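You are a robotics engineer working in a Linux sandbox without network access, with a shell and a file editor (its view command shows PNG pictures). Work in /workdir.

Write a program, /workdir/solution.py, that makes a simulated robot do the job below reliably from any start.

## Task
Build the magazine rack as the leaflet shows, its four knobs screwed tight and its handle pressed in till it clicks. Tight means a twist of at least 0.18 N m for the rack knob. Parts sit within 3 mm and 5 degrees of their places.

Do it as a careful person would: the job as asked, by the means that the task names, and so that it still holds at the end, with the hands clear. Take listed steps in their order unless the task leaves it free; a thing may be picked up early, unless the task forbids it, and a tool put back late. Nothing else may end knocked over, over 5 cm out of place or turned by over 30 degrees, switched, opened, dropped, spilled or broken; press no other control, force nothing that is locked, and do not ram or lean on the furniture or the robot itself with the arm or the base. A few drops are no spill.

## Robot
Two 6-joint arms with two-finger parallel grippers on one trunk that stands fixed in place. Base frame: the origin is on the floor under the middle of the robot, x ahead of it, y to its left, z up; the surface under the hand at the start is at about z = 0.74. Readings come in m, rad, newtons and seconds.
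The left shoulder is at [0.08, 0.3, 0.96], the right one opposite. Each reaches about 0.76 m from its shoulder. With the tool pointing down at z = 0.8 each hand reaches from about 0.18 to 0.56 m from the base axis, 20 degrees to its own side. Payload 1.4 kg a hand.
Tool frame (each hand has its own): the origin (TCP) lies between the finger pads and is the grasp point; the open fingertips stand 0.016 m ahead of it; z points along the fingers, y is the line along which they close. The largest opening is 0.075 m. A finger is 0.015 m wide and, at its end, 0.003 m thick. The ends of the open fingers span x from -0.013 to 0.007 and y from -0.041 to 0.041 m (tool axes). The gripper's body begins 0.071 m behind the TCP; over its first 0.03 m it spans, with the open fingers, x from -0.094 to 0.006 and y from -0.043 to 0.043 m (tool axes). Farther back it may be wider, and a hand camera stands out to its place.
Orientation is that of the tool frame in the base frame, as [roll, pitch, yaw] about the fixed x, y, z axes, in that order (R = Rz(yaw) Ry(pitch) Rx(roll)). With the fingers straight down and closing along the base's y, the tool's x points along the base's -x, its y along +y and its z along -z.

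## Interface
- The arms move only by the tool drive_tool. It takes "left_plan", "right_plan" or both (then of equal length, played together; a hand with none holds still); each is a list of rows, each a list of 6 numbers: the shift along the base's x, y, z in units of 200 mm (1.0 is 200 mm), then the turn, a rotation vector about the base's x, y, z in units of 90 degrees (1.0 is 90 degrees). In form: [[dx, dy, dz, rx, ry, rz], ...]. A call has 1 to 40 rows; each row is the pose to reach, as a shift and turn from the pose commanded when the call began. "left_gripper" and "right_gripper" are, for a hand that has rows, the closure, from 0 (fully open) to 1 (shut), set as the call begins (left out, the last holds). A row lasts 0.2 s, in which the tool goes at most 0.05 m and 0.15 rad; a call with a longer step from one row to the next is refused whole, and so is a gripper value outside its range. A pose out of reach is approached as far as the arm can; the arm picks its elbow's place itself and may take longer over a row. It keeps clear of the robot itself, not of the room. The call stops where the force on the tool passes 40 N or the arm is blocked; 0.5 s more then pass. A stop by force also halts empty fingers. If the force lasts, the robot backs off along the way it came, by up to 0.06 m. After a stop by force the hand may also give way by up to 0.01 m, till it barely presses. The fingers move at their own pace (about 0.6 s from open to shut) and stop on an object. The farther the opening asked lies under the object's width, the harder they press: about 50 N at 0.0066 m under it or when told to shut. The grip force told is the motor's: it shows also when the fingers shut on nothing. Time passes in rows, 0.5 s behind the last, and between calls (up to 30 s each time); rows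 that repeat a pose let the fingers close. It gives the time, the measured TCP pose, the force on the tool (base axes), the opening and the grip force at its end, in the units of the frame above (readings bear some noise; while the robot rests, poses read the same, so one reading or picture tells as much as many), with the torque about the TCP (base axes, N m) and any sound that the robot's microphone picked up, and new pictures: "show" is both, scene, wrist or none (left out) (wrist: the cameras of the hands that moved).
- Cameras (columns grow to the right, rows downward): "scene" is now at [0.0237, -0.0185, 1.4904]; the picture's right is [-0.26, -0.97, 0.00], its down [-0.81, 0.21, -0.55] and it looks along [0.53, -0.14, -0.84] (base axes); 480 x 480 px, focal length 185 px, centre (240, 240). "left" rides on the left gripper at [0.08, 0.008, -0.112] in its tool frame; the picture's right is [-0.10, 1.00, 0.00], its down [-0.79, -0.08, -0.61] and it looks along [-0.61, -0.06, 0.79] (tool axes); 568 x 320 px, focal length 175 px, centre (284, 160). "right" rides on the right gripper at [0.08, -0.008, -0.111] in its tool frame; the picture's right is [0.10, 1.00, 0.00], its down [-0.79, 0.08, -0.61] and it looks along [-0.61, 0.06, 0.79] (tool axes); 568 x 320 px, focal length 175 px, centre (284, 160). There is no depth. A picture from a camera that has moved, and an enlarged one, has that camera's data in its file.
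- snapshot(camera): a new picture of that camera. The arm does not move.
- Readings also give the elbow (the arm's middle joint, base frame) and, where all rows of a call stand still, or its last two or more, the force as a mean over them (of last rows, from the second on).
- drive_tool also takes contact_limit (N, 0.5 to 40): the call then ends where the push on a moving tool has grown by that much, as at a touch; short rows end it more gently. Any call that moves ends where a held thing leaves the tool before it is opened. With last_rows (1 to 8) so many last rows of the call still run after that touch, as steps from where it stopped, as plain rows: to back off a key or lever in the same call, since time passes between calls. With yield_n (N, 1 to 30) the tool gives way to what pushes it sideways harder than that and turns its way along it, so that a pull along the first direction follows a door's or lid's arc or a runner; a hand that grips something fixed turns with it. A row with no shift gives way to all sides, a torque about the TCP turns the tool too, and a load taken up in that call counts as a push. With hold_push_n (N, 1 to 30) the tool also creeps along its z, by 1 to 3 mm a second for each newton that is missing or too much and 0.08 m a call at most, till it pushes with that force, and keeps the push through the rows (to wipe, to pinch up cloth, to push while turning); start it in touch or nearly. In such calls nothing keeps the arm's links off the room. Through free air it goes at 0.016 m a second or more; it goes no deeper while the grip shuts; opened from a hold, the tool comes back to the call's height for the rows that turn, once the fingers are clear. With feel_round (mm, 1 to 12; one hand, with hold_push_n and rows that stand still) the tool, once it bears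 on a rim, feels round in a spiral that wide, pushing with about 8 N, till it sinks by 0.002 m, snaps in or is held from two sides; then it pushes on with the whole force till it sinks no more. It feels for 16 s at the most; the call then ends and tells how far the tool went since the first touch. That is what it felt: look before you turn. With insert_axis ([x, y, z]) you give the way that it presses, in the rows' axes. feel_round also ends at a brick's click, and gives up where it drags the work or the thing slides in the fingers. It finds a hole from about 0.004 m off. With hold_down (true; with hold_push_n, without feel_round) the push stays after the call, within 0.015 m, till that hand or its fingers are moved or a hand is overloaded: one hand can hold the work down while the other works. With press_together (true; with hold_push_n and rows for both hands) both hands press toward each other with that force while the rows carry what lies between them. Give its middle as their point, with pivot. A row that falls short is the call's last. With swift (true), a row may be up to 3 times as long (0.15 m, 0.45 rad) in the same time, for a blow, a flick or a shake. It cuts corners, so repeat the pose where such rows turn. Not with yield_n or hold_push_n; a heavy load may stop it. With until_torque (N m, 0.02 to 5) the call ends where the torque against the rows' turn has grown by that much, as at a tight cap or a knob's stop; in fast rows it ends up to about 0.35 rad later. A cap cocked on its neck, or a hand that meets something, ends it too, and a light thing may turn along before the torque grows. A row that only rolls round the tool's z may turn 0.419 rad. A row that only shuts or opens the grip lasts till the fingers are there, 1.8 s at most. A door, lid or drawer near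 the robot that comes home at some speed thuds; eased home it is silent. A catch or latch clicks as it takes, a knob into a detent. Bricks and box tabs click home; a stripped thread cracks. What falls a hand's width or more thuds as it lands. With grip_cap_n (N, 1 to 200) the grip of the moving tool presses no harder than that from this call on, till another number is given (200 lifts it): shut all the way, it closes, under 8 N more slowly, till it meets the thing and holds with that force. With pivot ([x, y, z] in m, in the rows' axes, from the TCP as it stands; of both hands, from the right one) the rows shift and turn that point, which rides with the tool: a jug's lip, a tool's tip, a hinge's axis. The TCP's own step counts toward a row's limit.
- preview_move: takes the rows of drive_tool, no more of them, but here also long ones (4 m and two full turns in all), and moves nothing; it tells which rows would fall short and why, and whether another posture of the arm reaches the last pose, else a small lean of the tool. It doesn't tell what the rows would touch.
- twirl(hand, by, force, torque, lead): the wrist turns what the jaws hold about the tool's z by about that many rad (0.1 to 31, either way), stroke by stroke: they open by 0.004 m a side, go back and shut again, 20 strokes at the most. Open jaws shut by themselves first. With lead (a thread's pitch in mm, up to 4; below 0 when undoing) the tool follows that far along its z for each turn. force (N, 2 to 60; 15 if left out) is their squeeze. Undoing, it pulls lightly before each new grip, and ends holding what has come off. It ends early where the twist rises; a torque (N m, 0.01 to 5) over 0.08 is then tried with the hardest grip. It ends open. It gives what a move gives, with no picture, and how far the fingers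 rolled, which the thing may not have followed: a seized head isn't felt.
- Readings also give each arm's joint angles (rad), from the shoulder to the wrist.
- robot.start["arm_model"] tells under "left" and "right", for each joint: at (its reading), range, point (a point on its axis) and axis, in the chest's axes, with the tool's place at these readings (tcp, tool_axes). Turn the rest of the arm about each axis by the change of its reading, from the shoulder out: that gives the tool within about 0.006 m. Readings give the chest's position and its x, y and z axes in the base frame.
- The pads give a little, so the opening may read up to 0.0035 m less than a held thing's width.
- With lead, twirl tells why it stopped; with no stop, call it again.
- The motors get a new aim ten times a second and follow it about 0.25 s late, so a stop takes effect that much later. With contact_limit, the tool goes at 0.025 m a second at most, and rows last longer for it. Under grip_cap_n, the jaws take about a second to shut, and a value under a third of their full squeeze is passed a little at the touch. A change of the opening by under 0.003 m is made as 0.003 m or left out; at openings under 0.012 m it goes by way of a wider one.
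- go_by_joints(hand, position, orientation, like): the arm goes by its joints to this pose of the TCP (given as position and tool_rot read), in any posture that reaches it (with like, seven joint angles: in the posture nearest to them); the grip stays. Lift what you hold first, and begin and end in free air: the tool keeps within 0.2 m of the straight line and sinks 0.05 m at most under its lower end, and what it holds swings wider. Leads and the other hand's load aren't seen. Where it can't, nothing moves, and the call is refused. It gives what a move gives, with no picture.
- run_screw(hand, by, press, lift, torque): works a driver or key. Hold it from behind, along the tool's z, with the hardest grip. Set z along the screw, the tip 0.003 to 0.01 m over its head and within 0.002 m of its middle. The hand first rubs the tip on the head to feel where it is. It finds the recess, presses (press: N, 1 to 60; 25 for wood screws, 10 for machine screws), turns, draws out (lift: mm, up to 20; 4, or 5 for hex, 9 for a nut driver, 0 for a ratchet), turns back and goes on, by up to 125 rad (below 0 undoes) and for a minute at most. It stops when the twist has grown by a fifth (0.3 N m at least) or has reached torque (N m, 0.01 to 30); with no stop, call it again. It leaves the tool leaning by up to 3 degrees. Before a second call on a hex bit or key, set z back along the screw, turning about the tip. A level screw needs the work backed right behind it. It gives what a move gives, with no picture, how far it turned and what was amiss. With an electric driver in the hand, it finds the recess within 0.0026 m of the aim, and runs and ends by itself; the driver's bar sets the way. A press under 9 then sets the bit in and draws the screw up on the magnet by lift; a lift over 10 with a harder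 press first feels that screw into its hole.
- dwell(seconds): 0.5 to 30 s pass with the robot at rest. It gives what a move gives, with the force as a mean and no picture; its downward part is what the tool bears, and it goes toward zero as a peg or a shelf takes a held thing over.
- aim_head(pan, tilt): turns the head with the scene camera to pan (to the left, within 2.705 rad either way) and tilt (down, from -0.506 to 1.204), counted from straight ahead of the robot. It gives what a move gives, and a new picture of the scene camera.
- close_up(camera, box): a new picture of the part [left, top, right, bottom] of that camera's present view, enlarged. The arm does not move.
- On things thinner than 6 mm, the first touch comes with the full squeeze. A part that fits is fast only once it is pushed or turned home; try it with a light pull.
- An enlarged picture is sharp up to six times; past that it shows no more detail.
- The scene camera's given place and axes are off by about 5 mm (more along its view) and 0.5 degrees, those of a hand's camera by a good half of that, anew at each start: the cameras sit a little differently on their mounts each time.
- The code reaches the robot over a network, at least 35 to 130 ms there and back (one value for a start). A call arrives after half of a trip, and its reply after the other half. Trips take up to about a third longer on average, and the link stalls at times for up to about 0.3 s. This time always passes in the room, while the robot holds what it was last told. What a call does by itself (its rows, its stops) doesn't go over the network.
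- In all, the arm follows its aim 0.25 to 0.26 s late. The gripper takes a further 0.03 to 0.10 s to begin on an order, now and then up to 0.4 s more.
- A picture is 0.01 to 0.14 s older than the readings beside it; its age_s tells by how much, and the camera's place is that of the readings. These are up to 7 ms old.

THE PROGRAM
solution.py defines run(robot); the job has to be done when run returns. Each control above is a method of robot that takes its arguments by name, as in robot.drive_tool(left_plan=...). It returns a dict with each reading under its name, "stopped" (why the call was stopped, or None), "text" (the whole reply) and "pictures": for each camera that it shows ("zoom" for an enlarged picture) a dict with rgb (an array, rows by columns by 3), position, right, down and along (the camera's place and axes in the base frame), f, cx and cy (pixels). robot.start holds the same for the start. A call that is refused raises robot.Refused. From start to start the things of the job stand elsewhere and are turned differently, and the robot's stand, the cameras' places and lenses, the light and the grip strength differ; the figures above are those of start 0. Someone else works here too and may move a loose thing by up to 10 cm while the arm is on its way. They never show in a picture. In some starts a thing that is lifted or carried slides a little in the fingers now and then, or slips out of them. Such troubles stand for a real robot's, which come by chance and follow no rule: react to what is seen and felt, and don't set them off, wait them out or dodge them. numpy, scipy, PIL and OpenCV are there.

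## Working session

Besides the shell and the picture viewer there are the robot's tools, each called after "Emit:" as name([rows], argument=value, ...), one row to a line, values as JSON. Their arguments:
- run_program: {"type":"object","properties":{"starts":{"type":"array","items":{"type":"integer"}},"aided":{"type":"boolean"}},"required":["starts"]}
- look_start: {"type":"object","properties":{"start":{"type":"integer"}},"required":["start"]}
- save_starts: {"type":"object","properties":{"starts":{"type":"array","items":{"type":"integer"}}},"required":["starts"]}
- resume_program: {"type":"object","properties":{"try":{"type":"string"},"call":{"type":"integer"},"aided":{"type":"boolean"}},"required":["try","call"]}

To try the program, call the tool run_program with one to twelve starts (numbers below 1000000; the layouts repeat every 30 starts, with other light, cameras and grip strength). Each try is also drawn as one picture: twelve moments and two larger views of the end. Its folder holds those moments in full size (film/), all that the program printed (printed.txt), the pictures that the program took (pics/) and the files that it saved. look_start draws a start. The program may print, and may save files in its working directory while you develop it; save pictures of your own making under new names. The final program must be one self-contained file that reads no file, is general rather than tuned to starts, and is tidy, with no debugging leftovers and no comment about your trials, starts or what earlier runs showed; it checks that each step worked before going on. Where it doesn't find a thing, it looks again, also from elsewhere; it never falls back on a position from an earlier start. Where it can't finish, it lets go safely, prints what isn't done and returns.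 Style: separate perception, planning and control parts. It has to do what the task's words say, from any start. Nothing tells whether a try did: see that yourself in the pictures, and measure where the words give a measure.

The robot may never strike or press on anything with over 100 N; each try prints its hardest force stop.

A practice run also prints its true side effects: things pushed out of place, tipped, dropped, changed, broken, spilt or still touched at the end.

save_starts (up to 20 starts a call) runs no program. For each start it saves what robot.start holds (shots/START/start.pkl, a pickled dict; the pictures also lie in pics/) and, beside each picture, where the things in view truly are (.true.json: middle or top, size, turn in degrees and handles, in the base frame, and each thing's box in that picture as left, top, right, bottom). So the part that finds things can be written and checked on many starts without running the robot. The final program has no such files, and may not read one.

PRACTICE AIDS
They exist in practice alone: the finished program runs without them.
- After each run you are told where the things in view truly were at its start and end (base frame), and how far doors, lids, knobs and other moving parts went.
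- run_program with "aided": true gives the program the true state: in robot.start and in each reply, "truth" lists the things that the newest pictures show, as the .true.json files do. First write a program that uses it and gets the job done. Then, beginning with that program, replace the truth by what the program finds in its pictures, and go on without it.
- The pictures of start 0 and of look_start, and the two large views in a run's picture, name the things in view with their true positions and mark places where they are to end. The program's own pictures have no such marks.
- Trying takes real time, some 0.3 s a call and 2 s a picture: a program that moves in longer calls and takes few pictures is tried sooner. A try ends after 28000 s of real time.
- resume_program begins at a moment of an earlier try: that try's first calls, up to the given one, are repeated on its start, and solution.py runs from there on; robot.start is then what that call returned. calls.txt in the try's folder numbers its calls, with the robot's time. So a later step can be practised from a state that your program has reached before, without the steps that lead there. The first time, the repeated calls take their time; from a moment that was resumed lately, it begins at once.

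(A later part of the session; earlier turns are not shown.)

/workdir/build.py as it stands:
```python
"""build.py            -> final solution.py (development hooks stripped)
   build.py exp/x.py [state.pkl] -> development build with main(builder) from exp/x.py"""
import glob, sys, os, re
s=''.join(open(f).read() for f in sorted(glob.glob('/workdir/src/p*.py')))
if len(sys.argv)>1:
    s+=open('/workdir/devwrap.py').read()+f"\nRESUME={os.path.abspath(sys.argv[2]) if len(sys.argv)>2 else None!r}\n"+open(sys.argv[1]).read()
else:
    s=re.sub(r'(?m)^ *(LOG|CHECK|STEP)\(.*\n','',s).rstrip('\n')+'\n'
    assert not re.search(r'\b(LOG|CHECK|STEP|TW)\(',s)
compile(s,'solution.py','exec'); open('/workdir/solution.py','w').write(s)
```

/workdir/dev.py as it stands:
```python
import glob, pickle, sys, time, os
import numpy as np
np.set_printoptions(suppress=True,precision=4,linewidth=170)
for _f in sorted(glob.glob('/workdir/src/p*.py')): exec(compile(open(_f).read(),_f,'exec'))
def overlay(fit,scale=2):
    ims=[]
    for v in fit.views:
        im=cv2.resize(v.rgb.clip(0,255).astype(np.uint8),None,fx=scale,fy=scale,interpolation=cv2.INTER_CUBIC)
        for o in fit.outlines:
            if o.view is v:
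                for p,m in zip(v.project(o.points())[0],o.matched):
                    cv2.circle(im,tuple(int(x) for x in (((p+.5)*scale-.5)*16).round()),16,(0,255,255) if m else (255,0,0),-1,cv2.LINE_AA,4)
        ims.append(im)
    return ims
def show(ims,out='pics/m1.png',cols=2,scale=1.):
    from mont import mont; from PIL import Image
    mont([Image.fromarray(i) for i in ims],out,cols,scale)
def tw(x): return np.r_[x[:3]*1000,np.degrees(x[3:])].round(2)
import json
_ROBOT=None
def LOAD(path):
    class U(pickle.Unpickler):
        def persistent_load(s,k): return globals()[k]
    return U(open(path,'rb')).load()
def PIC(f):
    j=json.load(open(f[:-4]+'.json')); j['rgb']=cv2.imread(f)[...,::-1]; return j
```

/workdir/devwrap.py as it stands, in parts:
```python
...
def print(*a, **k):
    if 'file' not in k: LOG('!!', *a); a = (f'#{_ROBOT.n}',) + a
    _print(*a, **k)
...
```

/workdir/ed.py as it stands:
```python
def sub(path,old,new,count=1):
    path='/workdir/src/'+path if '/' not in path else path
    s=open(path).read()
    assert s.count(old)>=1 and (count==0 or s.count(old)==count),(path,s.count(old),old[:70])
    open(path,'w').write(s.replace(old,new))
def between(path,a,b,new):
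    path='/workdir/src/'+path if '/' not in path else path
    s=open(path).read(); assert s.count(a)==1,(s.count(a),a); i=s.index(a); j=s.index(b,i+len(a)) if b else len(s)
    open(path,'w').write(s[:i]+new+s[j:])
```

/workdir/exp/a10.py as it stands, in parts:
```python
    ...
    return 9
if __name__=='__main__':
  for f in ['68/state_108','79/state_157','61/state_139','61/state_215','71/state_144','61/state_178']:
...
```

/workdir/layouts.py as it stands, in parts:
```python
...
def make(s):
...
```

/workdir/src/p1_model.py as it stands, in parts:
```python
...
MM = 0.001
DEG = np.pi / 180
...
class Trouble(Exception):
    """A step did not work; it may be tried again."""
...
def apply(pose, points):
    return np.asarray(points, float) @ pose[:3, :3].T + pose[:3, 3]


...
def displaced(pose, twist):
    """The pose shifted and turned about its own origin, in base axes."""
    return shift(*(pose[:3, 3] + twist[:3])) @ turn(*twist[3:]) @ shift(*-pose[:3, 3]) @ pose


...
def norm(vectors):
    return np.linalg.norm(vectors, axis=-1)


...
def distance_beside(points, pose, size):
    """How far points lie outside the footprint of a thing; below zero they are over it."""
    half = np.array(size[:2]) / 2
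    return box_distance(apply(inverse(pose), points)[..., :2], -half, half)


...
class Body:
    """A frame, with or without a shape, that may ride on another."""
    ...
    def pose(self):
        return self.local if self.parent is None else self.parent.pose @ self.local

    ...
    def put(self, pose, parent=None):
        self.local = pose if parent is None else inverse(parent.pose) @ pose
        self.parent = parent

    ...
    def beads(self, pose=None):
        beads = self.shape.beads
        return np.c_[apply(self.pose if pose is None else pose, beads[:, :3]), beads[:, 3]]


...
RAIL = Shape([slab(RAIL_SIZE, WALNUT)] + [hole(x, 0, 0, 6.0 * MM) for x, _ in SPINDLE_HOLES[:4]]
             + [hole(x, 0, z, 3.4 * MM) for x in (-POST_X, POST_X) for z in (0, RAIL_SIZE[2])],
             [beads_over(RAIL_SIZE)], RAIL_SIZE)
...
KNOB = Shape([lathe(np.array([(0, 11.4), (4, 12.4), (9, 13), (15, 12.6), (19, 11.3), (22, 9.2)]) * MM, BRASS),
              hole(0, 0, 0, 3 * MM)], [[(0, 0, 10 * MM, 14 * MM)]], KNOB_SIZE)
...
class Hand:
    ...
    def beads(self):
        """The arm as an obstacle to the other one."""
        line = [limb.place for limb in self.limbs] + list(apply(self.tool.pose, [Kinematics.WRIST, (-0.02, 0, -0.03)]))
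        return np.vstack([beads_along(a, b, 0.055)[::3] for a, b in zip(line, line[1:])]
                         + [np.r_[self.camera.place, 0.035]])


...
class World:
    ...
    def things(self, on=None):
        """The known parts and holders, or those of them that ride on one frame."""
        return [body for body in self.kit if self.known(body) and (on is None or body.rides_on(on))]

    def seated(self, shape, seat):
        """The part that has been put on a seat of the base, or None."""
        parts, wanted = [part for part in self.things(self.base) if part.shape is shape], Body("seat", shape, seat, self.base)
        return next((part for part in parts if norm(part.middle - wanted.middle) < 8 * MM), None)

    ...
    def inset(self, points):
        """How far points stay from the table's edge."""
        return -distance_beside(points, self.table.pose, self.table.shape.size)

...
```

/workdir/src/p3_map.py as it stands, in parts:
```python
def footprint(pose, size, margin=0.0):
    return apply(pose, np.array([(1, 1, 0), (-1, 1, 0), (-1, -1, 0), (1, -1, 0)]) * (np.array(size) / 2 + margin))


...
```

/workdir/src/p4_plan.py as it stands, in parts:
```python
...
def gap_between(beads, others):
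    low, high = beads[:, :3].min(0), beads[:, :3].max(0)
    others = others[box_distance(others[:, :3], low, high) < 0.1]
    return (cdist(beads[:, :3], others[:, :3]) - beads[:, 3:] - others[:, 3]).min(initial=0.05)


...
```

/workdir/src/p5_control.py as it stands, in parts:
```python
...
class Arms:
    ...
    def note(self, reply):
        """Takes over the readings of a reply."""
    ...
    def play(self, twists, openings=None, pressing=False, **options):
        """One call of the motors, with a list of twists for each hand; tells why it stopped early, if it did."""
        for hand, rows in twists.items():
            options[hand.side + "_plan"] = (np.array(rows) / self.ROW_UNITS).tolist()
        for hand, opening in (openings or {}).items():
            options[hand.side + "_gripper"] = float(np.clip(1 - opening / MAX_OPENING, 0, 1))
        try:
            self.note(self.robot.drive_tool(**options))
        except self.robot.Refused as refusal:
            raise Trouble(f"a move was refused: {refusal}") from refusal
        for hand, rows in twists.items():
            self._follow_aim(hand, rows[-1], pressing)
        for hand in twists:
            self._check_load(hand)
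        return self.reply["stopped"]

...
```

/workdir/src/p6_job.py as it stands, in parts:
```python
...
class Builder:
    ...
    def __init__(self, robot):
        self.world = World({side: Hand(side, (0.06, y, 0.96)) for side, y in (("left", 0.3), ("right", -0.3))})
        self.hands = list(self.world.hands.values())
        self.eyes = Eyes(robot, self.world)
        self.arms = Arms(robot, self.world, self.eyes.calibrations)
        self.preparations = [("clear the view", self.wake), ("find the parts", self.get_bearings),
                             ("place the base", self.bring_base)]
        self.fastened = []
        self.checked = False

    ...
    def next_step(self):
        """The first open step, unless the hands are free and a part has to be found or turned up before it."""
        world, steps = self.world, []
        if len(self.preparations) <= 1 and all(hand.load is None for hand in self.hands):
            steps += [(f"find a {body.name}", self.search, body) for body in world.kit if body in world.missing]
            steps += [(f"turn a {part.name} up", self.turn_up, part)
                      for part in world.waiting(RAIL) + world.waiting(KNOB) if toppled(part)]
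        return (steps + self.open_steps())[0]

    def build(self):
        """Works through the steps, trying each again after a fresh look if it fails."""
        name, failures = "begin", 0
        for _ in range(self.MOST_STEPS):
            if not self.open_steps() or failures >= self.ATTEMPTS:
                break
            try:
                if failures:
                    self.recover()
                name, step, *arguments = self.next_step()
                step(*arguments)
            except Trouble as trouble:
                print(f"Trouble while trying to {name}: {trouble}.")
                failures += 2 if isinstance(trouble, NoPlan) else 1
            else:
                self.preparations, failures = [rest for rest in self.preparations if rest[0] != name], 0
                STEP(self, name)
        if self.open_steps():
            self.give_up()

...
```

Emit:
run_program(starts=[90,94,105,44,124,135,126,128], aided=true)

```text
start 90: the program ran to its end; ended at 40 s after 29 calls; force stops 0; side effects: none; picture: runs/026_start90/film.png
truly, at the start (base frame, m): magazine rack base middle [0.455, -0.1, 0.823], turned -90.0 degrees; spindle middle [0.506, 0.286, 0.817], turned -128.0 degrees; spindle middle [0.476, 0.248, 0.817], turned -128.0 degrees; spindle middle [0.447, 0.211, 0.817], turned -128.0 degrees; spindle middle [0.417, 0.173, 0.817], turned -128.0 degrees; spindle middle [0.553, 0.249, 0.817], turned -128.0 degrees; spindle middle [0.523, 0.211, 0.817], turned -128.0 degrees; spindle middle [0.494, 0.173, 0.817], turned -128.0 degrees; spindle middle [0.464, 0.136, 0.817], turned -128.0 degrees; rack rail middle [0.422, -0.305, 0.75], turned 1.0 degrees; rack rail middle [0.471, -0.379, 0.75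], turned 0.0 degrees; rack knob middle [0.304, 0.178, 0.751], turned 12.0 degrees; rack knob middle [0.298, 0.074, 0.751], turned 49.0 degrees; rack knob middle [0.309, -0.1, 0.751], turned 73.0 degrees; rack knob middle [0.619, -0.15, 0.751], turned -166.0 degrees; rack handle middle [0.509, -0.458, 0.861], turned -8.0 degrees
truly, at the end (base frame, m): magazine rack base middle [0.455, -0.1, 0.823], turned -90.0 degrees; spindle middle [0.506, 0.286, 0.817], turned -128.0 degrees; spindle middle [0.476, 0.248, 0.817], turned -128.0 degrees; spindle middle [0.447, 0.211, 0.817], turned -128.0 degrees; spindle middle [0.417, 0.173, 0.817], turned -128.0 degrees; spindle middle [0.553, 0.249, 0.817], turned -128.0 degrees; spindle middle [0.523, 0.211, 0.817], turned -128.0 degrees; spindle middle [0.494, 0.173, 0.817], turned -128.0 degrees; spindle middle [0.464, 0.136, 0.817], turned -128.0 degrees; rack rail middle [0.422, -0.305, 0.75], turned 1.0 degrees; rack rail middle [0.471, -0.379, 0.75], turned 0.0 degrees; rack knob middle [0.304, 0.178, 0.751], turned 12.0 degrees; rack knob middle [0.298, 0.074, 0.751], turned 49.0 degrees; rack knob middle [0.309, -0.1, 0.751], turned 73.0 degrees; rack knob middle [0.619, -0.15, 0.751], turned -166.0 degrees; rack handle middle [0.509, -0.458, 0.861], turned -8.0 degrees
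#29 missing []

start 94: the program ran to its end; ended at 39 s after 29 calls; force stops 0; side effects: none; picture: runs/026_start94/film.png
truly, at the start (base frame, m): magazine rack base middle [0.564, 0.092, 0.823], turned 17.0 degrees; spindle middle [0.431, 0.412, 0.817], turned -67.0 degrees; spindle middle [0.45, 0.368, 0.817], turned -67.0 degrees; spindle middle [0.469, 0.324, 0.817], turned -67.0 degrees; spindle middle [0.488, 0.28, 0.817], turned -67.0 degrees; spindle middle [0.486, 0.436, 0.817], turned -67.0 degrees; spindle middle [0.505, 0.392, 0.817], turned -67.0 degrees; spindle middle [0.524, 0.348, 0.817], turned -67.0 degrees; spindle middle [0.543, 0.304, 0.817], turned -67.0 degrees; rack rail middle [0.561, -0.159, 0.75], turned -10.0 degrees; rack rail middle [0.565, -0.242, 0.75], turned -2.0 degrees; rack knob middle [0.61, 0.289, 0.751], turned -93.0 degrees; rack knob middle [0.359, 0.356, 0.751], turned 88.0 degrees; rack knob middle [0.542, -0.088, 0.751], turned -89.0 degrees; rack knob middle [0.4, -0.086, 0.751], turned -68.0 degrees; rack handle middle [0.492, -0.347, 0.862], turned 16.0 degrees
truly, at the end (base frame, m): magazine rack base middle [0.564, 0.092, 0.823], turned 17.0 degrees; spindle middle [0.431, 0.412, 0.817], turned -67.0 degrees; spindle middle [0.45, 0.368, 0.817], turned -67.0 degrees; spindle middle [0.469, 0.324, 0.817], turned -67.0 degrees; spindle middle [0.488, 0.28, 0.817], turned -67.0 degrees; spindle middle [0.486, 0.436, 0.817], turned -67.0 degrees; spindle middle [0.505, 0.392, 0.817], turned -67.0 degrees; spindle middle [0.524, 0.348, 0.817], turned -67.0 degrees; spindle middle [0.543, 0.304, 0.817], turned -67.0 degrees; rack rail middle [0.561, -0.159, 0.75], turned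 -10.0 degrees; rack rail middle [0.565, -0.242, 0.75], turned -2.0 degrees; rack knob middle [0.61, 0.289, 0.751], turned -93.0 degrees; rack knob middle [0.359, 0.356, 0.751], turned 88.0 degrees; rack knob middle [0.542, -0.088, 0.751], turned -89.0 degrees; rack knob middle [0.4, -0.086, 0.751], turned -68.0 degrees; rack handle middle [0.492, -0.347, 0.862], turned 16.0 degrees
#29 missing []

start 105: the program ran to its end; ended at 41 s after 29 calls; force stops 0; side effects: none; picture: runs/026_start105/film.png
truly, at the start (base frame, m): magazine rack base middle [0.529, 0.069, 0.823], turned 172.0 degrees; spindle middle [0.408, 0.41, 0.817], turned -87.0 degrees; spindle middle [0.411, 0.362, 0.817], turned -87.0 degrees; spindle middle [0.414, 0.315, 0.817], turned -87.0 degrees; spindle middle [0.416, 0.267, 0.817], turned -87.0 degrees; spindle middle [0.468, 0.414, 0.817], turned -87.0 degrees; spindle middle [0.471, 0.366, 0.817], turned -87.0 degrees; spindle middle [0.473, 0.318, 0.817], turned -87.0 degrees; spindle middle [0.476, 0.27, 0.817], turned -87.0 degrees; rack rail middle [0.46, -0.221, 0.75], turned 0.0 degrees; rack rail middle [0.482, -0.271, 0.75], turned -3.0 degrees; rack knob middle [0.325, 0.31, 0.751], turned 95.0 degrees; rack knob middle [0.327, 0.211, 0.751], turned 5.0 degrees; rack knob middle [0.523, -0.07, 0.751], turned 174.0 degrees; rack knob middle [0.598, -0.098, 0.751], turned -20.0 degrees; rack handle middle [0.457, -0.37, 0.862], turned -11.0 degrees
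truly, at the end (base frame, m): magazine rack base middle [0.529, 0.069, 0.823], turned 172.0 degrees; spindle middle [0.408, 0.41, 0.817], turned -87.0 degrees; spindle middle [0.411, 0.362, 0.817], turned -87.0 degrees; spindle middle [0.414, 0.315, 0.817], turned -87.0 degrees; spindle middle [0.416, 0.267, 0.817], turned -87.0 degrees; spindle middle [0.468, 0.414, 0.817], turned -87.0 degrees; spindle middle [0.471, 0.366, 0.817], turned -87.0 degrees; spindle middle [0.473, 0.318, 0.817], turned -87.0 degrees; spindle middle [0.476, 0.27, 0.817], turned -87.0 degrees; rack rail middle [0.46, -0.221, 0.75], turned 0.0 degrees; rack rail middle [0.482, -0.271, 0.75], turned -3.0 degrees; rack knob middle [0.325, 0.31, 0.751], turned 95.0 degrees; rack knob middle [0.327, 0.211, 0.751], turned 5.0 degrees; rack knob middle [0.523, -0.07, 0.751], turned 174.0 degrees; rack knob middle [0.598, -0.098, 0.751], turned -20.0 degrees; rack handle middle [0.457, -0.37, 0.862], turned -11.0 degrees
#29 missing []

start 44: the program ran to its end; ended at 40 s after 29 calls; force stops 0; side effects: none; picture: runs/026_start44/film.png
truly, at the start (base frame, m): magazine rack base middle [0.525, -0.063, 0.823], turned -94.0 degrees; spindle middle [0.46, 0.359, 0.817], turned -96.0 degrees; spindle middle [0.455, 0.311, 0.817], turned -96.0 degrees; spindle middle [0.45, 0.263, 0.817], turned -96.0 degrees; spindle middle [0.445, 0.215, 0.817], turned -96.0 degrees; spindle middle [0.52, 0.352, 0.817], turned -96.0 degrees; spindle middle [0.515, 0.304, 0.817], turned -96.0 degrees; spindle middle [0.509, 0.257, 0.817], turned -96.0 degrees; spindle middle [0.504, 0.209, 0.817], turned -96.0 degrees; rack rail middle [0.466, -0.278, 0.75], turned -2.0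 degrees; rack rail middle [0.495, -0.327, 0.75], turned 0.0 degrees; rack knob middle [0.578, 0.133, 0.751], turned -122.0 degrees; rack knob middle [0.38, -0.156, 0.751], turned 93.0 degrees; rack knob middle [0.396, -0.1, 0.751], turned -98.0 degrees; rack knob middle [0.333, -0.211, 0.751], turned 47.0 degrees; rack handle middle [0.507, -0.457, 0.861], turned 34.0 degrees
truly, at the end (base frame, m): magazine rack base middle [0.525, -0.063, 0.823], turned -94.0 degrees; spindle middle [0.46, 0.359, 0.817], turned -96.0 degrees; spindle middle [0.455, 0.311, 0.817], turned -96.0 degrees; spindle middle [0.45, 0.263, 0.817], turned -96.0 degrees; spindle middle [0.445, 0.215, 0.817], turned -96.0 degrees; spindle middle [0.52, 0.352, 0.817], turned -96.0 degrees; spindle middle [0.515, 0.304, 0.817], turned -96.0 degrees; spindle middle [0.509, 0.257, 0.817], turned -96.0 degrees; spindle middle [0.504, 0.209, 0.817], turned -96.0 degrees; rack rail middle [0.466, -0.278, 0.75], turned -2.0 degrees; rack rail middle [0.495, -0.327, 0.75], turned 0.0 degrees; rack knob middle [0.578, 0.133, 0.751], turned -122.0 degrees; rack knob middle [0.38, -0.156, 0.751], turned 93.0 degrees; rack knob middle [0.396, -0.1, 0.751], turned -98.0 degrees; rack knob middle [0.333, -0.211, 0.751], turned 47.0 degrees; rack handle middle [0.507, -0.457, 0.861], turned 34.0 degrees
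#29 missing []

start 124: the program ran to its end; ended at 41 s after 29 calls; force stops 0; side effects: none; picture: runs/026_start124/film.png
truly, at the start (base frame, m): magazine rack base middle [0.564, 0.092, 0.823], turned 17.0 degrees; spindle middle [0.431, 0.412, 0.817], turned -67.0 degrees; spindle middle [0.45, 0.368, 0.817], turned -67.0 degrees; spindle middle [0.469, 0.324, 0.817], turned -67.0 degrees; spindle middle [0.488, 0.28, 0.817], turned -67.0 degrees; spindle middle [0.486, 0.436, 0.817], turned -67.0 degrees; spindle middle [0.505, 0.392, 0.817], turned -67.0 degrees; spindle middle [0.524, 0.348, 0.817], turned -67.0 degrees; spindle middle [0.543, 0.304, 0.817], turned -67.0 degrees; rack rail middle [0.561, -0.159, 0.75], turned -10.0 degrees; rack rail middle [0.565, -0.242, 0.75], turned -2.0 degrees; rack knob middle [0.61, 0.289, 0.751], turned -93.0 degrees; rack knob middle [0.359, 0.356, 0.751], turned 88.0 degrees; rack knob middle [0.542, -0.088, 0.751], turned -89.0 degrees; rack knob middle [0.4, -0.086, 0.751], turned -68.0 degrees; rack handle middle [0.493, -0.347, 0.862], turned 16.0 degrees
truly, at the end (base frame, m): magazine rack base middle [0.564, 0.092, 0.823], turned 17.0 degrees; spindle middle [0.431, 0.412, 0.817], turned -67.0 degrees; spindle middle [0.45, 0.368, 0.817], turned -67.0 degrees; spindle middle [0.469, 0.324, 0.817], turned -67.0 degrees; spindle middle [0.488, 0.28, 0.817], turned -67.0 degrees; spindle middle [0.486, 0.436, 0.817], turned -67.0 degrees; spindle middle [0.505, 0.392, 0.817], turned -67.0 degrees; spindle middle [0.524, 0.348, 0.817], turned -67.0 degrees; spindle middle [0.543, 0.304, 0.817], turned -67.0 degrees; rack rail middle [0.561, -0.159, 0.75], turned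 -10.0 degrees; rack rail middle [0.565, -0.242, 0.75], turned -2.0 degrees; rack knob middle [0.61, 0.289, 0.751], turned -93.0 degrees; rack knob middle [0.359, 0.356, 0.751], turned 88.0 degrees; rack knob middle [0.542, -0.088, 0.751], turned -89.0 degrees; rack knob middle [0.4, -0.086, 0.751], turned -68.0 degrees; rack handle middle [0.493, -0.347, 0.862], turned 16.0 degrees
#29 missing []

start 135: the program ran to its end; ended at 38 s after 29 calls; force stops 0; side effects: none; picture: runs/026_start135/film.png
truly, at the start (base frame, m): magazine rack base middle [0.529, 0.069, 0.823], turned 172.0 degrees; spindle middle [0.408, 0.41, 0.817], turned -87.0 degrees; spindle middle [0.411, 0.362, 0.817], turned -87.0 degrees; spindle middle [0.414, 0.315, 0.817], turned -87.0 degrees; spindle middle [0.416, 0.267, 0.817], turned -87.0 degrees; spindle middle [0.468, 0.414, 0.817], turned -87.0 degrees; spindle middle [0.471, 0.366, 0.817], turned -87.0 degrees; spindle middle [0.473, 0.318, 0.817], turned -87.0 degrees; spindle middle [0.476, 0.27, 0.817], turned -87.0 degrees; rack rail middle [0.46, -0.221, 0.75], turned 0.0 degrees; rack rail middle [0.482, -0.271, 0.75], turned -3.0 degrees; rack knob middle [0.325, 0.31, 0.751], turned 95.0 degrees; rack knob middle [0.327, 0.211, 0.751], turned 5.0 degrees; rack knob middle [0.523, -0.07, 0.751], turned 174.0 degrees; rack knob middle [0.598, -0.098, 0.751], turned -20.0 degrees; rack handle middle [0.457, -0.37, 0.862], turned -11.0 degrees
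truly, at the end (base frame, m): magazine rack base middle [0.529, 0.069, 0.823], turned 172.0 degrees; spindle middle [0.408, 0.41, 0.817], turned -87.0 degrees; spindle middle [0.411, 0.362, 0.817], turned -87.0 degrees; spindle middle [0.414, 0.315, 0.817], turned -87.0 degrees; spindle middle [0.416, 0.267, 0.817], turned -87.0 degrees; spindle middle [0.468, 0.414, 0.817], turned -87.0 degrees; spindle middle [0.471, 0.366, 0.817], turned -87.0 degrees; spindle middle [0.473, 0.318, 0.817], turned -87.0 degrees; spindle middle [0.476, 0.27, 0.817], turned -87.0 degrees; rack rail middle [0.46, -0.221, 0.75], turned 0.0 degrees; rack rail middle [0.482, -0.271, 0.75], turned -3.0 degrees; rack knob middle [0.325, 0.31, 0.751], turned 95.0 degrees; rack knob middle [0.327, 0.211, 0.751], turned 5.0 degrees; rack knob middle [0.523, -0.07, 0.751], turned 174.0 degrees; rack knob middle [0.598, -0.098, 0.751], turned -20.0 degrees; rack handle middle [0.457, -0.369, 0.862], turned -11.0 degrees
#29 missing []

start 126: the program ran to its end; ended at 39 s after 29 calls; force stops 0; side effects: none; picture: runs/026_start126/film.png
truly, at the start (base frame, m): magazine rack base middle [0.483, 0.046, 0.823], turned -69.0 degrees; spindle middle [0.399, 0.438, 0.817], turned -76.0 degrees; spindle middle [0.411, 0.391, 0.817], turned -76.0 degrees; spindle middle [0.423, 0.345, 0.817], turned -76.0 degrees; spindle middle [0.435, 0.298, 0.817], turned -76.0 degrees; spindle middle [0.457, 0.453, 0.817], turned -76.0 degrees; spindle middle [0.469, 0.406, 0.817], turned -76.0 degrees; spindle middle [0.481, 0.36, 0.817], turned -76.0 degrees; spindle middle [0.493, 0.313, 0.817], turned -76.0 degrees; rack rail middle [0.413, -0.166, 0.75], turned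 -3.0 degrees; rack rail middle [0.453, -0.219, 0.75], turned 0.0 degrees; rack knob middle [0.299, 0.282, 0.751], turned -142.0 degrees; rack knob middle [0.284, 0.346, 0.751], turned 125.0 degrees; rack knob middle [0.313, -0.018, 0.751], turned 19.0 degrees; rack knob middle [0.285, 0.181, 0.751], turned 101.0 degrees; rack handle middle [0.459, -0.345, 0.861], turned 27.0 degrees
truly, at the end (base frame, m): magazine rack base middle [0.483, 0.046, 0.823], turned -69.0 degrees; spindle middle [0.399, 0.438, 0.817], turned -76.0 degrees; spindle middle [0.411, 0.391, 0.817], turned -76.0 degrees; spindle middle [0.423, 0.345, 0.817], turned -76.0 degrees; spindle middle [0.435, 0.298, 0.817], turned -76.0 degrees; spindle middle [0.457, 0.453, 0.817], turned -76.0 degrees; spindle middle [0.469, 0.406, 0.817], turned -76.0 degrees; spindle middle [0.481, 0.36, 0.817], turned -76.0 degrees; spindle middle [0.493, 0.313, 0.817], turned -76.0 degrees; rack rail middle [0.413, -0.166, 0.75], turned -3.0 degrees; rack rail middle [0.453, -0.219, 0.75], turned 0.0 degrees; rack knob middle [0.299, 0.282, 0.751], turned -142.0 degrees; rack knob middle [0.284, 0.346, 0.751], turned 125.0 degrees; rack knob middle [0.313, -0.018, 0.751], turned 19.0 degrees; rack knob middle [0.285, 0.181, 0.751], turned 101.0 degrees; rack handle middle [0.459, -0.345, 0.861], turned 27.0 degrees
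#29 missing []

start 128: the program ran to its end; ended at 38 s after 29 calls; force stops 0; side effects: none; picture: runs/026_start128/film.png
truly, at the start (base frame, m): magazine rack base middle [0.591, -0.08, 0.823], turned -96.0 degrees; spindle middle [0.532, 0.313, 0.817], turned -117.0 degrees; spindle middle [0.51, 0.271, 0.817], turned -117.0 degrees; spindle middle [0.488, 0.228, 0.817], turned -117.0 degrees; spindle middle [0.466, 0.185, 0.817], turned -117.0 degrees; spindle middle [0.586, 0.286, 0.817], turned -117.0 degrees; spindle middle [0.564, 0.243, 0.817], turned -117.0 degrees; spindle middle [0.542, 0.201, 0.817], turned -117.0 degrees; spindle middle [0.52, 0.158, 0.817], turned -117.0 degrees; rack rail middle [0.551, -0.323, 0.75], turned 174.0 degrees; rack rail middle [0.563, -0.384, 0.75], turned 1.0 degrees; rack knob middle [0.375, -0.248, 0.751], turned -109.0 degrees; rack knob middle [0.45, -0.209, 0.751], turned -1.0 degrees; rack knob middle [0.397, -0.017, 0.751], turned -179.0 degrees; rack knob middle [0.414, -0.15, 0.751], turned 23.0 degrees; rack handle middle [0.563, -0.493, 0.861], turned 16.0 degrees
truly, at the end (base frame, m): magazine rack base middle [0.591, -0.08, 0.823], turned -96.0 degrees; spindle middle [0.532, 0.313, 0.817], turned -117.0 degrees; spindle middle [0.51, 0.271, 0.817], turned -117.0 degrees; spindle middle [0.488, 0.228, 0.817], turned -117.0 degrees; spindle middle [0.466, 0.185, 0.817], turned -117.0 degrees; spindle middle [0.586, 0.286, 0.817], turned -117.0 degrees; spindle middle [0.564, 0.243, 0.817], turned -117.0 degrees; spindle middle [0.542, 0.201, 0.817], turned -117.0 degrees; spindle middle [0.52, 0.158, 0.817], turned -117.0 degrees; rack rail middle [0.551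, -0.323, 0.75], turned 174.0 degrees; rack rail middle [0.563, -0.384, 0.75], turned 1.0 degrees; rack knob middle [0.375, -0.248, 0.751], turned -109.0 degrees; rack knob middle [0.45, -0.209, 0.751], turned -1.0 degrees; rack knob middle [0.397, -0.017, 0.751], turned -179.0 degrees; rack knob middle [0.414, -0.15, 0.751], turned 23.0 degrees; rack handle middle [0.563, -0.493, 0.861], turned 16.0 degrees
#29 missing []
```

```bash
cd /workdir && grep -h "truth handle" runs/026_start*/log.txt | cut -c40-; grep -hE "fits/[0-9]+b .*handle" runs/026_start*/log.txt | sed -E 's/\[[^]]*\]//g'; cat exp/a8.py; cat layouts.py | head -30
```

```text
err [ 2.6 -1.2 -0.5] yaw -11.2/-11.0 tilt 1.3/1
err [-4.9  0.6 -0.5] yaw 15.7/16.0 tilt 1.3/1
err [7.5 2.3 0.5] yaw 27.5/27.0 tilt 0.0/0
err [-0.8 -6.8  0.5] yaw 15.4/16.0 tilt 0.2/0
err [  1.3 -12.9  -0.5] yaw -11.3/-11.0 tilt 0.0/1
err [3.1 1.9 0.5] yaw 34.0/34.0 tilt 0.4/0
err [5.1 3.9 0.5] yaw -7.8/-8.0 tilt 0.5/0
err [-7.3 -1.5 -0.5] yaw 15.2/16.0 tilt 1.6/1
   fits/8b 0.1s  handle(189, 225)~0.79 handle stand(255, 292)~0.91
   fits/8b 0.1s  handle(207, 240)~0.79 handle stand(273, 312)~0.85
   fits/8b 0.1s  handle(221, 239)~0.90 handle stand(301, 319)~0.95
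   fits/8b 0.1s  handle(225, 246)~0.89 handle stand(295, 317)~0.94
   fits/8b 0.1s  handle(204, 228)~0.85 handle stand(272, 297)~0.91
   fits/8b 0.1s  handle(231, 251)~0.88 handle stand(270, 290)~0.91
   fits/8b 0.1s  handle(204, 228)~0.82 handle stand(267, 293)~0.91
   fits/8b 0.1s  handle(226, 243)~0.90 handle stand(297, 316)~0.90
from layouts import *
tl=lambda a:f'{180-lean_of(a)/DEG:.0f}'
def carry(W,parts,seats,stroke=0,parent=None):
    h,p,a,op=plan_fetch(W,parts,seats,stroke)
    w,pose=best_leave(h,p.shape,inverse(p.pose)@a,seats,W.obstacles(but=[p]),stroke,.2); z=(inverse(p.pose)@a)[2,3]; x=(inverse(p.pose)@a)[0,3]
    p.put(pose,parent); return p,f' {h.side[0]}{tl(a)}'+(f'@{x*1000:.0f}' if abs(x)>.02 else "")+"!"*(op<HANDLING[p.shape].opening-1e-6)+(f"z{z*1000:.0f}" if p.shape is SPINDLE and abs(z-.112)>.002 else "")+(f"roll{a[2,1]:.1f}" if abs(a[2,1])>.05 else "")
for s in map(int,sys.argv[1:]) if sys.argv[1:] else range(20):
    W=make(s);t=time.time();way=plan_base_way(W);g=way[-1];B=W.base
    out=f'{s} goal {g[:2,3].round(3)} {yaw_of(g)/DEG:.0f}'
    def moves(ks,way):
        o=''
        for k in ks:
            try: o+=carry(W,[k],free_spots(W,k,way))[1]
            except NoPlan: o+=' X'
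        return o
    try:
        out+=moves([k for k in W.knobs if in_the_way(W,k,way)],way)
        while way:
            gr,n=plan_drag(W,way);out+=f' |drag{n}';B.put(way[n-1]);way=way[n:]
        if yaw_of(B.pose)<0: B.put(B.pose@turn(z=np.pi))
        out+=moves([k for k in W.knobs if not handy(W,k.pose,finished_beads(W,B.pose,[k]))],[B.pose])
        for shape,n in ((SPINDLE,'sp'),(RAIL,'rail')):
            out+=' |'+n
            for seat in SEATS[shape]: out+=carry(W,sorted(W.waiting(shape),key=lambda p:norm(p.place-B.place)),[B.pose@seat],0,B)[1].replace('l','').replace('r','')
        out+=' |kn'
        for seat in SEATS[KNOB]:
            try: k,o=carry(W,W.waiting(KNOB),[B.pose@seat],FIRST_STROKE,B)
            except NoPlan:
                out+=' relay'+carry(W,W.waiting(KNOB),[B.pose@shift(sh*seat[0,3],y,RAIL_TOP) for sh in (.5,.25,0) for y in (ROW_Y,-ROW_Y)],0,B)[1]
                k,o=carry(W,W.waiting(KNOB),[B.pose@seat],FIRST_STROKE,B)
            h,st=plan_strokes(W,k); out+=o+f'/{h.side[0]}{tl(st[0])}x{len(st)}'
        out+=' |h'+carry(W,[W.handle],[B.pose@SEATS[HANDLE][0]],0,B)[1]
        h,a=plan_press(W); out+=f' press {h.side[0]}{tl(a)} {a[2,0]:.2f} {h.margin(a):.2f}'
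    except Trouble as e: out+=' !!'+str(e)
    print(out,f'{time.time()-t:.0f}s',flush=True)
from dev import *
from lay import things
def make(s):
    W=World({h:Hand(h,[.06,y,.96]) for h,y in(('left',.3),('right',-.3))});T=things(s)
    for h in W.hands.values(): h.camera.local=shift(.08,0,-.11);h.set(rest_pose(h),.04)
    P=lambda t:on_table(*t['centre'][:2],t['yaw']*DEG);G=lambda n:[t for t in T if t['name']==n]
    W.base.put(P(G('magazine rack base')[0]));W.stand.put(P(G('rack handle')[0]))
    for b,t in zip(W.rails+W.knobs,G('rack rail')+G('rack knob')): b.put(P(t))
    sp=G('spindle');R=turn(z=sp[0]['yaw']*DEG);X=apply(inverse(R),[t['centre'] for t in sp]);c=apply(R,(X.min(0)+X.max(0))/2);W.tray.put(on_table(*c[:2],sp[0]['yaw']*DEG))
    p=pickle.load(open(f'shots/{s}/start.pkl','rb'))['pictures']['scene'];top=TopView([View(p,Body('s',pose=camera_pose(p)))],0)
    W.table.local,W.table.shape=find_table(top);W.leaflet.local,W.leaflet.shape=find_leaflet(top,W.table);W.missing=[]
    return W
def draw(W,im=None,col=None):
    if im is None: im=np.full((300,480,3),255,np.uint8)
    for b in W.things()+[W.table]:
        poly(im,footprint(b.pose,b.shape.size),col or (0,0,0))
    poly(im,apply(W.leaflet.pose,W.leaflet.shape.solids[0].corners[[0,2,6,4]]),(150,150,150))
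    return im
def poly(im,X,col): cv2.polylines(im,[np.c_[240-X[:,1]*350,360-X[:,0]*350].astype(np.int32)],True,col,1)
```

```bash
cd /workdir && cat > exp/syn.py <<'E'
from layouts import *
import copy
SEEN=[make(s) for s in range(20)]
def edge(b):
    f=footprint(b.pose,b.shape.size); return np.vstack([np.linspace(f[i],f[(i+1)%4],30) for i in range(4)]) if b.shape is not KNOB else apply(b.pose,[(.013*np.cos(a),.013*np.sin(a),0) for a in np.arange(12)*np.pi/6])
def gap(a,b): return min(distance_beside(edge(a),b.pose,b.shape.size).min() if b.shape is not KNOB else 1,distance_beside(edge(b),a.pose,a.shape.size).min() if a.shape is not KNOB else 1,cdist(edge(a),edge(b)).min())
def loose(W): return [W.base,W.tray,*W.rails,W.stand,*W.knobs]
POSES=[[b.pose.copy() for b in loose(W)] for W in SEEN]
def synth(seed):
    r=np.random.default_rng(seed); W=make(int(r.integers(20))); L=loose(W)
    while True:
        for i,b in enumerate(L):
            for _ in range(60):
                p=POSES[r.integers(20)][i if i<5 else r.integers(5,9)]
                b.put(displaced(p,np.r_[r.normal(size=2)*(.012 if i<5 else .025),0,0,0,r.normal()*(2 if b.shape is RAIL else 5)*DEG]))
                if W.inset(edge(b)).min()>.01 and all(gap(b,o)>.019 for o in L[:i]) and gap_between(b.beads(),W.leaflet.beads())>.01: break
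            else: break
        else: return W
if __name__=='__main__':
    print(sorted(round(min(gap(a,b) for a,b in itertools.combinations(loose(W),2))*1000) for W in SEEN),sorted(round(min(W.inset(edge(b)).min() for b in loose(W))*1000) for W in SEEN))
E
./py exp/syn.py; sed -e 's/^from layouts import \*/import sys; sys.path.insert(0,"exp"); from syn import */' -e 's/W=make(s)/W=synth(s)/' exp/a8.py > exp/a12.py; (timeout 560 ./py exp/a12.py $(seq 100 2 199) > /tmp/s0.txt & timeout 560 ./py exp/a12.py $(seq 101 2 199) > /tmp/s1.txt; wait); cat /tmp/s0.txt /tmp/s1.txt | wc -l; grep -h '!!' /tmp/s0.txt /tmp/s1.txt | cut -c1-300
```

```text
[14, 16, 16, 17, 17, 18, 18, 19, 19, 19, 20, 20, 21, 21, 21, 23, 25, 25, 26, 28] [8, 11, 15, 15, 16, 19, 20, 20, 22, 22, 23, 26, 28, 28, 32, 35, 37, 56, 60, 70]
45
```

```bash
cd /workdir && cat /tmp/s0.txt /tmp/s1.txt | sed -E 's/\|sp.*\|rail/|rail/' | grep -E "X|relay|!|drag.*drag|roll|x[4-8] " | cut -c1-220 | head -20
```

```text
(no output)
```

```bash
cd /workdir && head -5 /tmp/s0.txt | cut -c1-250; tail -n 2 /tmp/s0.txt /tmp/s1.txt | cut -c1-250
```

```text
100 goal [0.372 0.   ] 90 r0 r0 l0 |drag26 |sp 25 20 10 15 15 10 10 15 |rail 20 5 |kn r5/r0x11 r0/r0x11 l5/l0x11 l0/l0x11 |h r30 press l25 -0.42 0.35 18s
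102 goal [0.414 0.   ] 90 r0 r0 l0 |drag11 l0 |sp 35 25 15 15 15 10 10 15 |rail 35 10 |kn r10/r5x11 r0/r0x11 l15/l5x11 l0/l0x11 |h r35 press r30 -0.50 0.29 20s
104 goal [ 0.366 -0.04 ] -90 r0 l0 r0 |drag12 |sp 30 25 15 15 15 10 10 15 |rail 15 0 |kn r0/r0x11 r0/r0x11 l5/l0x11 l0/l0x11 |h r50 press r25 -0.42 0.37 20s
106 goal [0.33 0.04] -90 r0 l0 l0 r0 |drag14 |sp 15 10 10 15 15 10 10 15 |rail 15 5 |kn r0/r0x11 r0/r0x11 l5/l0x11 l0/l0x11 |h r30 press l20 -0.34 0.35 18s
108 goal [0.33 0.  ] -90 l5 l0 r0 r0 |drag18 |sp 20 10 10 15 15 10 15 20 |rail 10 5 |kn r0/r0x11 r0/r0x11 l0/l0x11 l0/l0x11 |h r45 press l20 -0.34 0.33 23s
==> /tmp/s0.txt <==
140 goal [0.366 0.   ] -90 r0 l0 r0 |drag18 |sp 25 15 10 15 20 20 20 20 |rail 20 15 |kn r5/r0x11 r0/r0x11 l5/l0x11 l0/l0x11 |h r35 press l25 -0.42 0.36 20s
142 goal [0.33 0.  ] -90 r0 |drag12 r30 r35 |sp 20 10 10 15 15 15 20 20 |rail 10 0 |kn r0/r0x11 r0/r0x11 l0/l0x11 r25/l0x11 |h r30 press l20 -0.34 0.33 25s

==> /tmp/s1.txt <==
143 goal [0.33 0.  ] -90 r0 r0 |drag17 |sp 20 10 10 15 15 10 10 15 |rail 15 15 |kn r0/r0x11 r0/r0x11 l0/l0x11 l0/l0x11 |h r30 press l20 -0.34 0.33 25s
145 goal [0.33 0.  ] -90 l0 r0 r0 |drag18 |sp 20 10 10 15 15 10 10 15 |rail 10 10 |kn r0/r0x11 r0/r0x11 l5/l0x11 l0/l0x11 |h r35 press l20 -0.34 0.33 22s
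```

```bash
cd /workdir && cat > exp/e.py <<'E'
from ed import *
sub('p5_control.py','''        try:
            self.note(self.robot.drive_tool(**options))
        except self.robot.Refused as refusal:
            raise Trouble(f"a move was refused: {refusal}") from refusal
''','''        self.note(self.robot.drive_tool(**options))
''')
sub('p6_job.py','''        self.fastened = []
''','''        self.setbacks = (Trouble, robot.Refused, np.linalg.LinAlgError)
        self.fastened = []
''')
sub('p6_job.py','except Trouble as trouble','except self.setbacks as trouble',2)
sub('p6_job.py','for body in world.kit if body in world.missing]','for body in world.wanted()]')
sub('p1_model.py','''    def seated(self, shape, seat):''','''    def wanted(self):
        """The missing things that are parts of the rack or hold some."""
        roots = [part.root for part in self.kit if part not in (self.tray, self.stand)]
        return [body for body in self.kit if body in self.missing and body in roots]

    def seated(self, shape, seat):''')
sub('p1_model.py','''        parts, wanted = [part for part in self.things(self.base) if part.shape is shape], Body("seat", shape, seat, self.base)
        return next((part for part in parts if norm(part.middle - wanted.middle) < 8 * MM), None)''','''        middle = Body("seat", shape, seat, self.base).middle
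        parts = [part for part in self.things(self.base) if part.shape is shape]
        return next((part for part in parts if norm(part.middle - middle) < 8 * MM), None)''')
E
./py exp/e.py; (timeout 3000 ./py exp/a12.py $(seq 200 299) > /tmp/s2.txt 2>&1 &) ; ./py build.py; awk 'length>120 {print FILENAME": "$0}' src/*.py | grep -vE "LOG\(" | sed 's/^src\///'
```

```text
p1_model.py:     LIMBS = [((0, 0, -0.04), (0, 0, 0.30), 0.04), ((-0.055, 0, 0), (-0.005, 0, 0.27), 0.036), ((0, 0, -0.04), (0, 0, 0.11), 0.045)]
p3_map.py:         known = [apply(body.pose, solid.corners) for body in bodies for solid in body.shape.solids if solid.material in alike]
p3_map.py:         self.covariance = self.covariance * np.outer(kept, kept) + np.diag(np.r_[np.zeros(15), self.PLAY ** 2] * (1 - kept ** 2))
p3_map.py:         for body, find in ((self.world.table, find_table), (self.world.leaflet, lambda t: find_leaflet(t, self.world.table))):
p3_map.py:         """Tries each way that a missing thing may lie at a site on the pictures of all cameras; tells whether it is there."""
p3_map.py:         _, start, _, _ = max((attempt(raised(pose, height), mark.poses()[0], {site: wide}) for height in (0, 0.02, 0.04)),
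p3_map.py:         close = {site: freedom(2 * MM, (0, 0.03 * length, 7 * MM / length)), **{hand.tool: freedom(1.5 * MM) for hand in hands}}
p3_map.py:         _, _, best, found = max((attempt(start, local, close) for local in mark.poses()), key=lambda outcome: outcome[0])
p3_map.py:         leaning = carried_over(freedom((0, 0, 8 * MM), (0.6 * DEG, 0.6 * DEG, 0)), shift(*-loose[0].place) @ self.scene.pose)
p3_map.py:         fit = Fit([self.view(hand.camera, tips)], hand.fingers, hand.bodies(), {hand.camera: freedom(3 * MM, 0.3 * DEG)})
p3_map.py:             slip = carried_over(scale * freedom((1.5 * MM, 0.5 * MM, 1.5 * MM), (0.5 * DEG, 2 * DEG, 0.5 * DEG)), load.local)
p3_map.py:         fit = self.look(hand, {base: sliding(base, MM, 0.3 * DEG), **freedoms}, [(camera, points) for camera in cameras])
p4_plan.py:         past_fingers = turn(z=hand.outward * roll * DEG) @ turn(x=-hand.outward * skew * DEG) @ turn(y=(14 + skew / 2) * DEG)
p4_plan.py:             plans.append((10 * count + sum(o[1] for o in best.values()), {world.hands[s]: o[2] for s, o in best.items()}, count))
p4_plan.py:     return tool_pose((-0.009 * np.sin(tilt), 0, 4 * MM + FINGERTIP * np.cos(tilt) + FINGER_EDGE * np.sin(tilt)), 0, tilt)
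p4_plan.py:                       [end @ spin for end in (np.eye(4), shift(z=SPINDLE_LENGTH) @ turn(x=np.pi)) for spin in spins(24)],
p4_plan.py:                      [(3 * tilt + 60 * abs(x) + 8 * abs(roll), shift(x, 0, GRIP_HEIGHT) @ turn(x=roll) @ tool_pose((0, 0, 0), 0, tilt))
p4_plan.py:     option = best_leave(hand, load.shape, inverse(load.local), seats, world.obstacles(but=[load]), stroke, LEAST_CAUTION / 2)
p4_plan.py:     return sorted((np.r_[part.middle[:2] + step, TABLE_Z + 0.012] for step in itertools.product(steps, steps)), key=flaw)[:8]
p4_plan.py:         takes = [tool_pose(middle, np.arctan2(axis[1], axis[0]) + heading, tilt) @ shift(z=5 * MM - FINGERTIP) for axis in axes]
p4_plan.py:             later = min(merit(hand, put @ shift(z=-back), handling.opening, beads, handling.rise) for back in (0, 0.025))
p4_plan.py:     room = np.min([(cdist(spots[:, :2], low[:, :2]) - low[:, 3]).min(1), distance_from_way(spots, way), world.inset(spots)], 0)
p4_plan.py:         pose = world.handle.pose @ like @ tool_pose(top, 0, tilt) @ shift(z=-FINGERTIP - FINGER_EDGE * abs(np.tan(tilt)))
p6_job.py:         for name, step, shape in (("screw a knob tight", self.screw_knob, KNOB), ("press in the handle", self.set_handle, HANDLE)):
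p6_job.py:         arms.drive({hand: [tool_pose(hand.kinematics.foot * (1, 0.9, 1) + (0.19, 0, 0.08), 0, 15 * DEG), rest_pose(hand)]
p6_job.py:         """Has all cameras look for a thing: where the head sees the like of it, where it was last, and all over the table."""
p6_job.py:         places = [site[:2, 3] for site in eyes.spot(body, eyes.scene)[:1]] + [body.place[:2], (0.5, 0), (0.5, -0.3), (0.5, 0.3)]
p6_job.py:                          if not handy(world, knob.pose, finished_beads(world, world.base.pose, [knob]))], [world.base.pose])
p6_job.py:         base.put(min(way, key=lambda pose: sum(norm(hand.tool.place - (pose @ hold)[:3, 3]) for hand, hold in holds.items())))
p6_job.py:             on_rails = [base.pose @ shift(share * seat[0, 3], y, RAIL_TOP) for share in (0.5, 0.25, 0) for y in (ROW_Y, -ROW_Y)]
p6_job.py:         self.arms.move(hand, *[holding(hand, pose @ inverse(like), 2 * MM) for like in HANDLING[KNOB].likes[:FIRST_STROKE + 1]],
```

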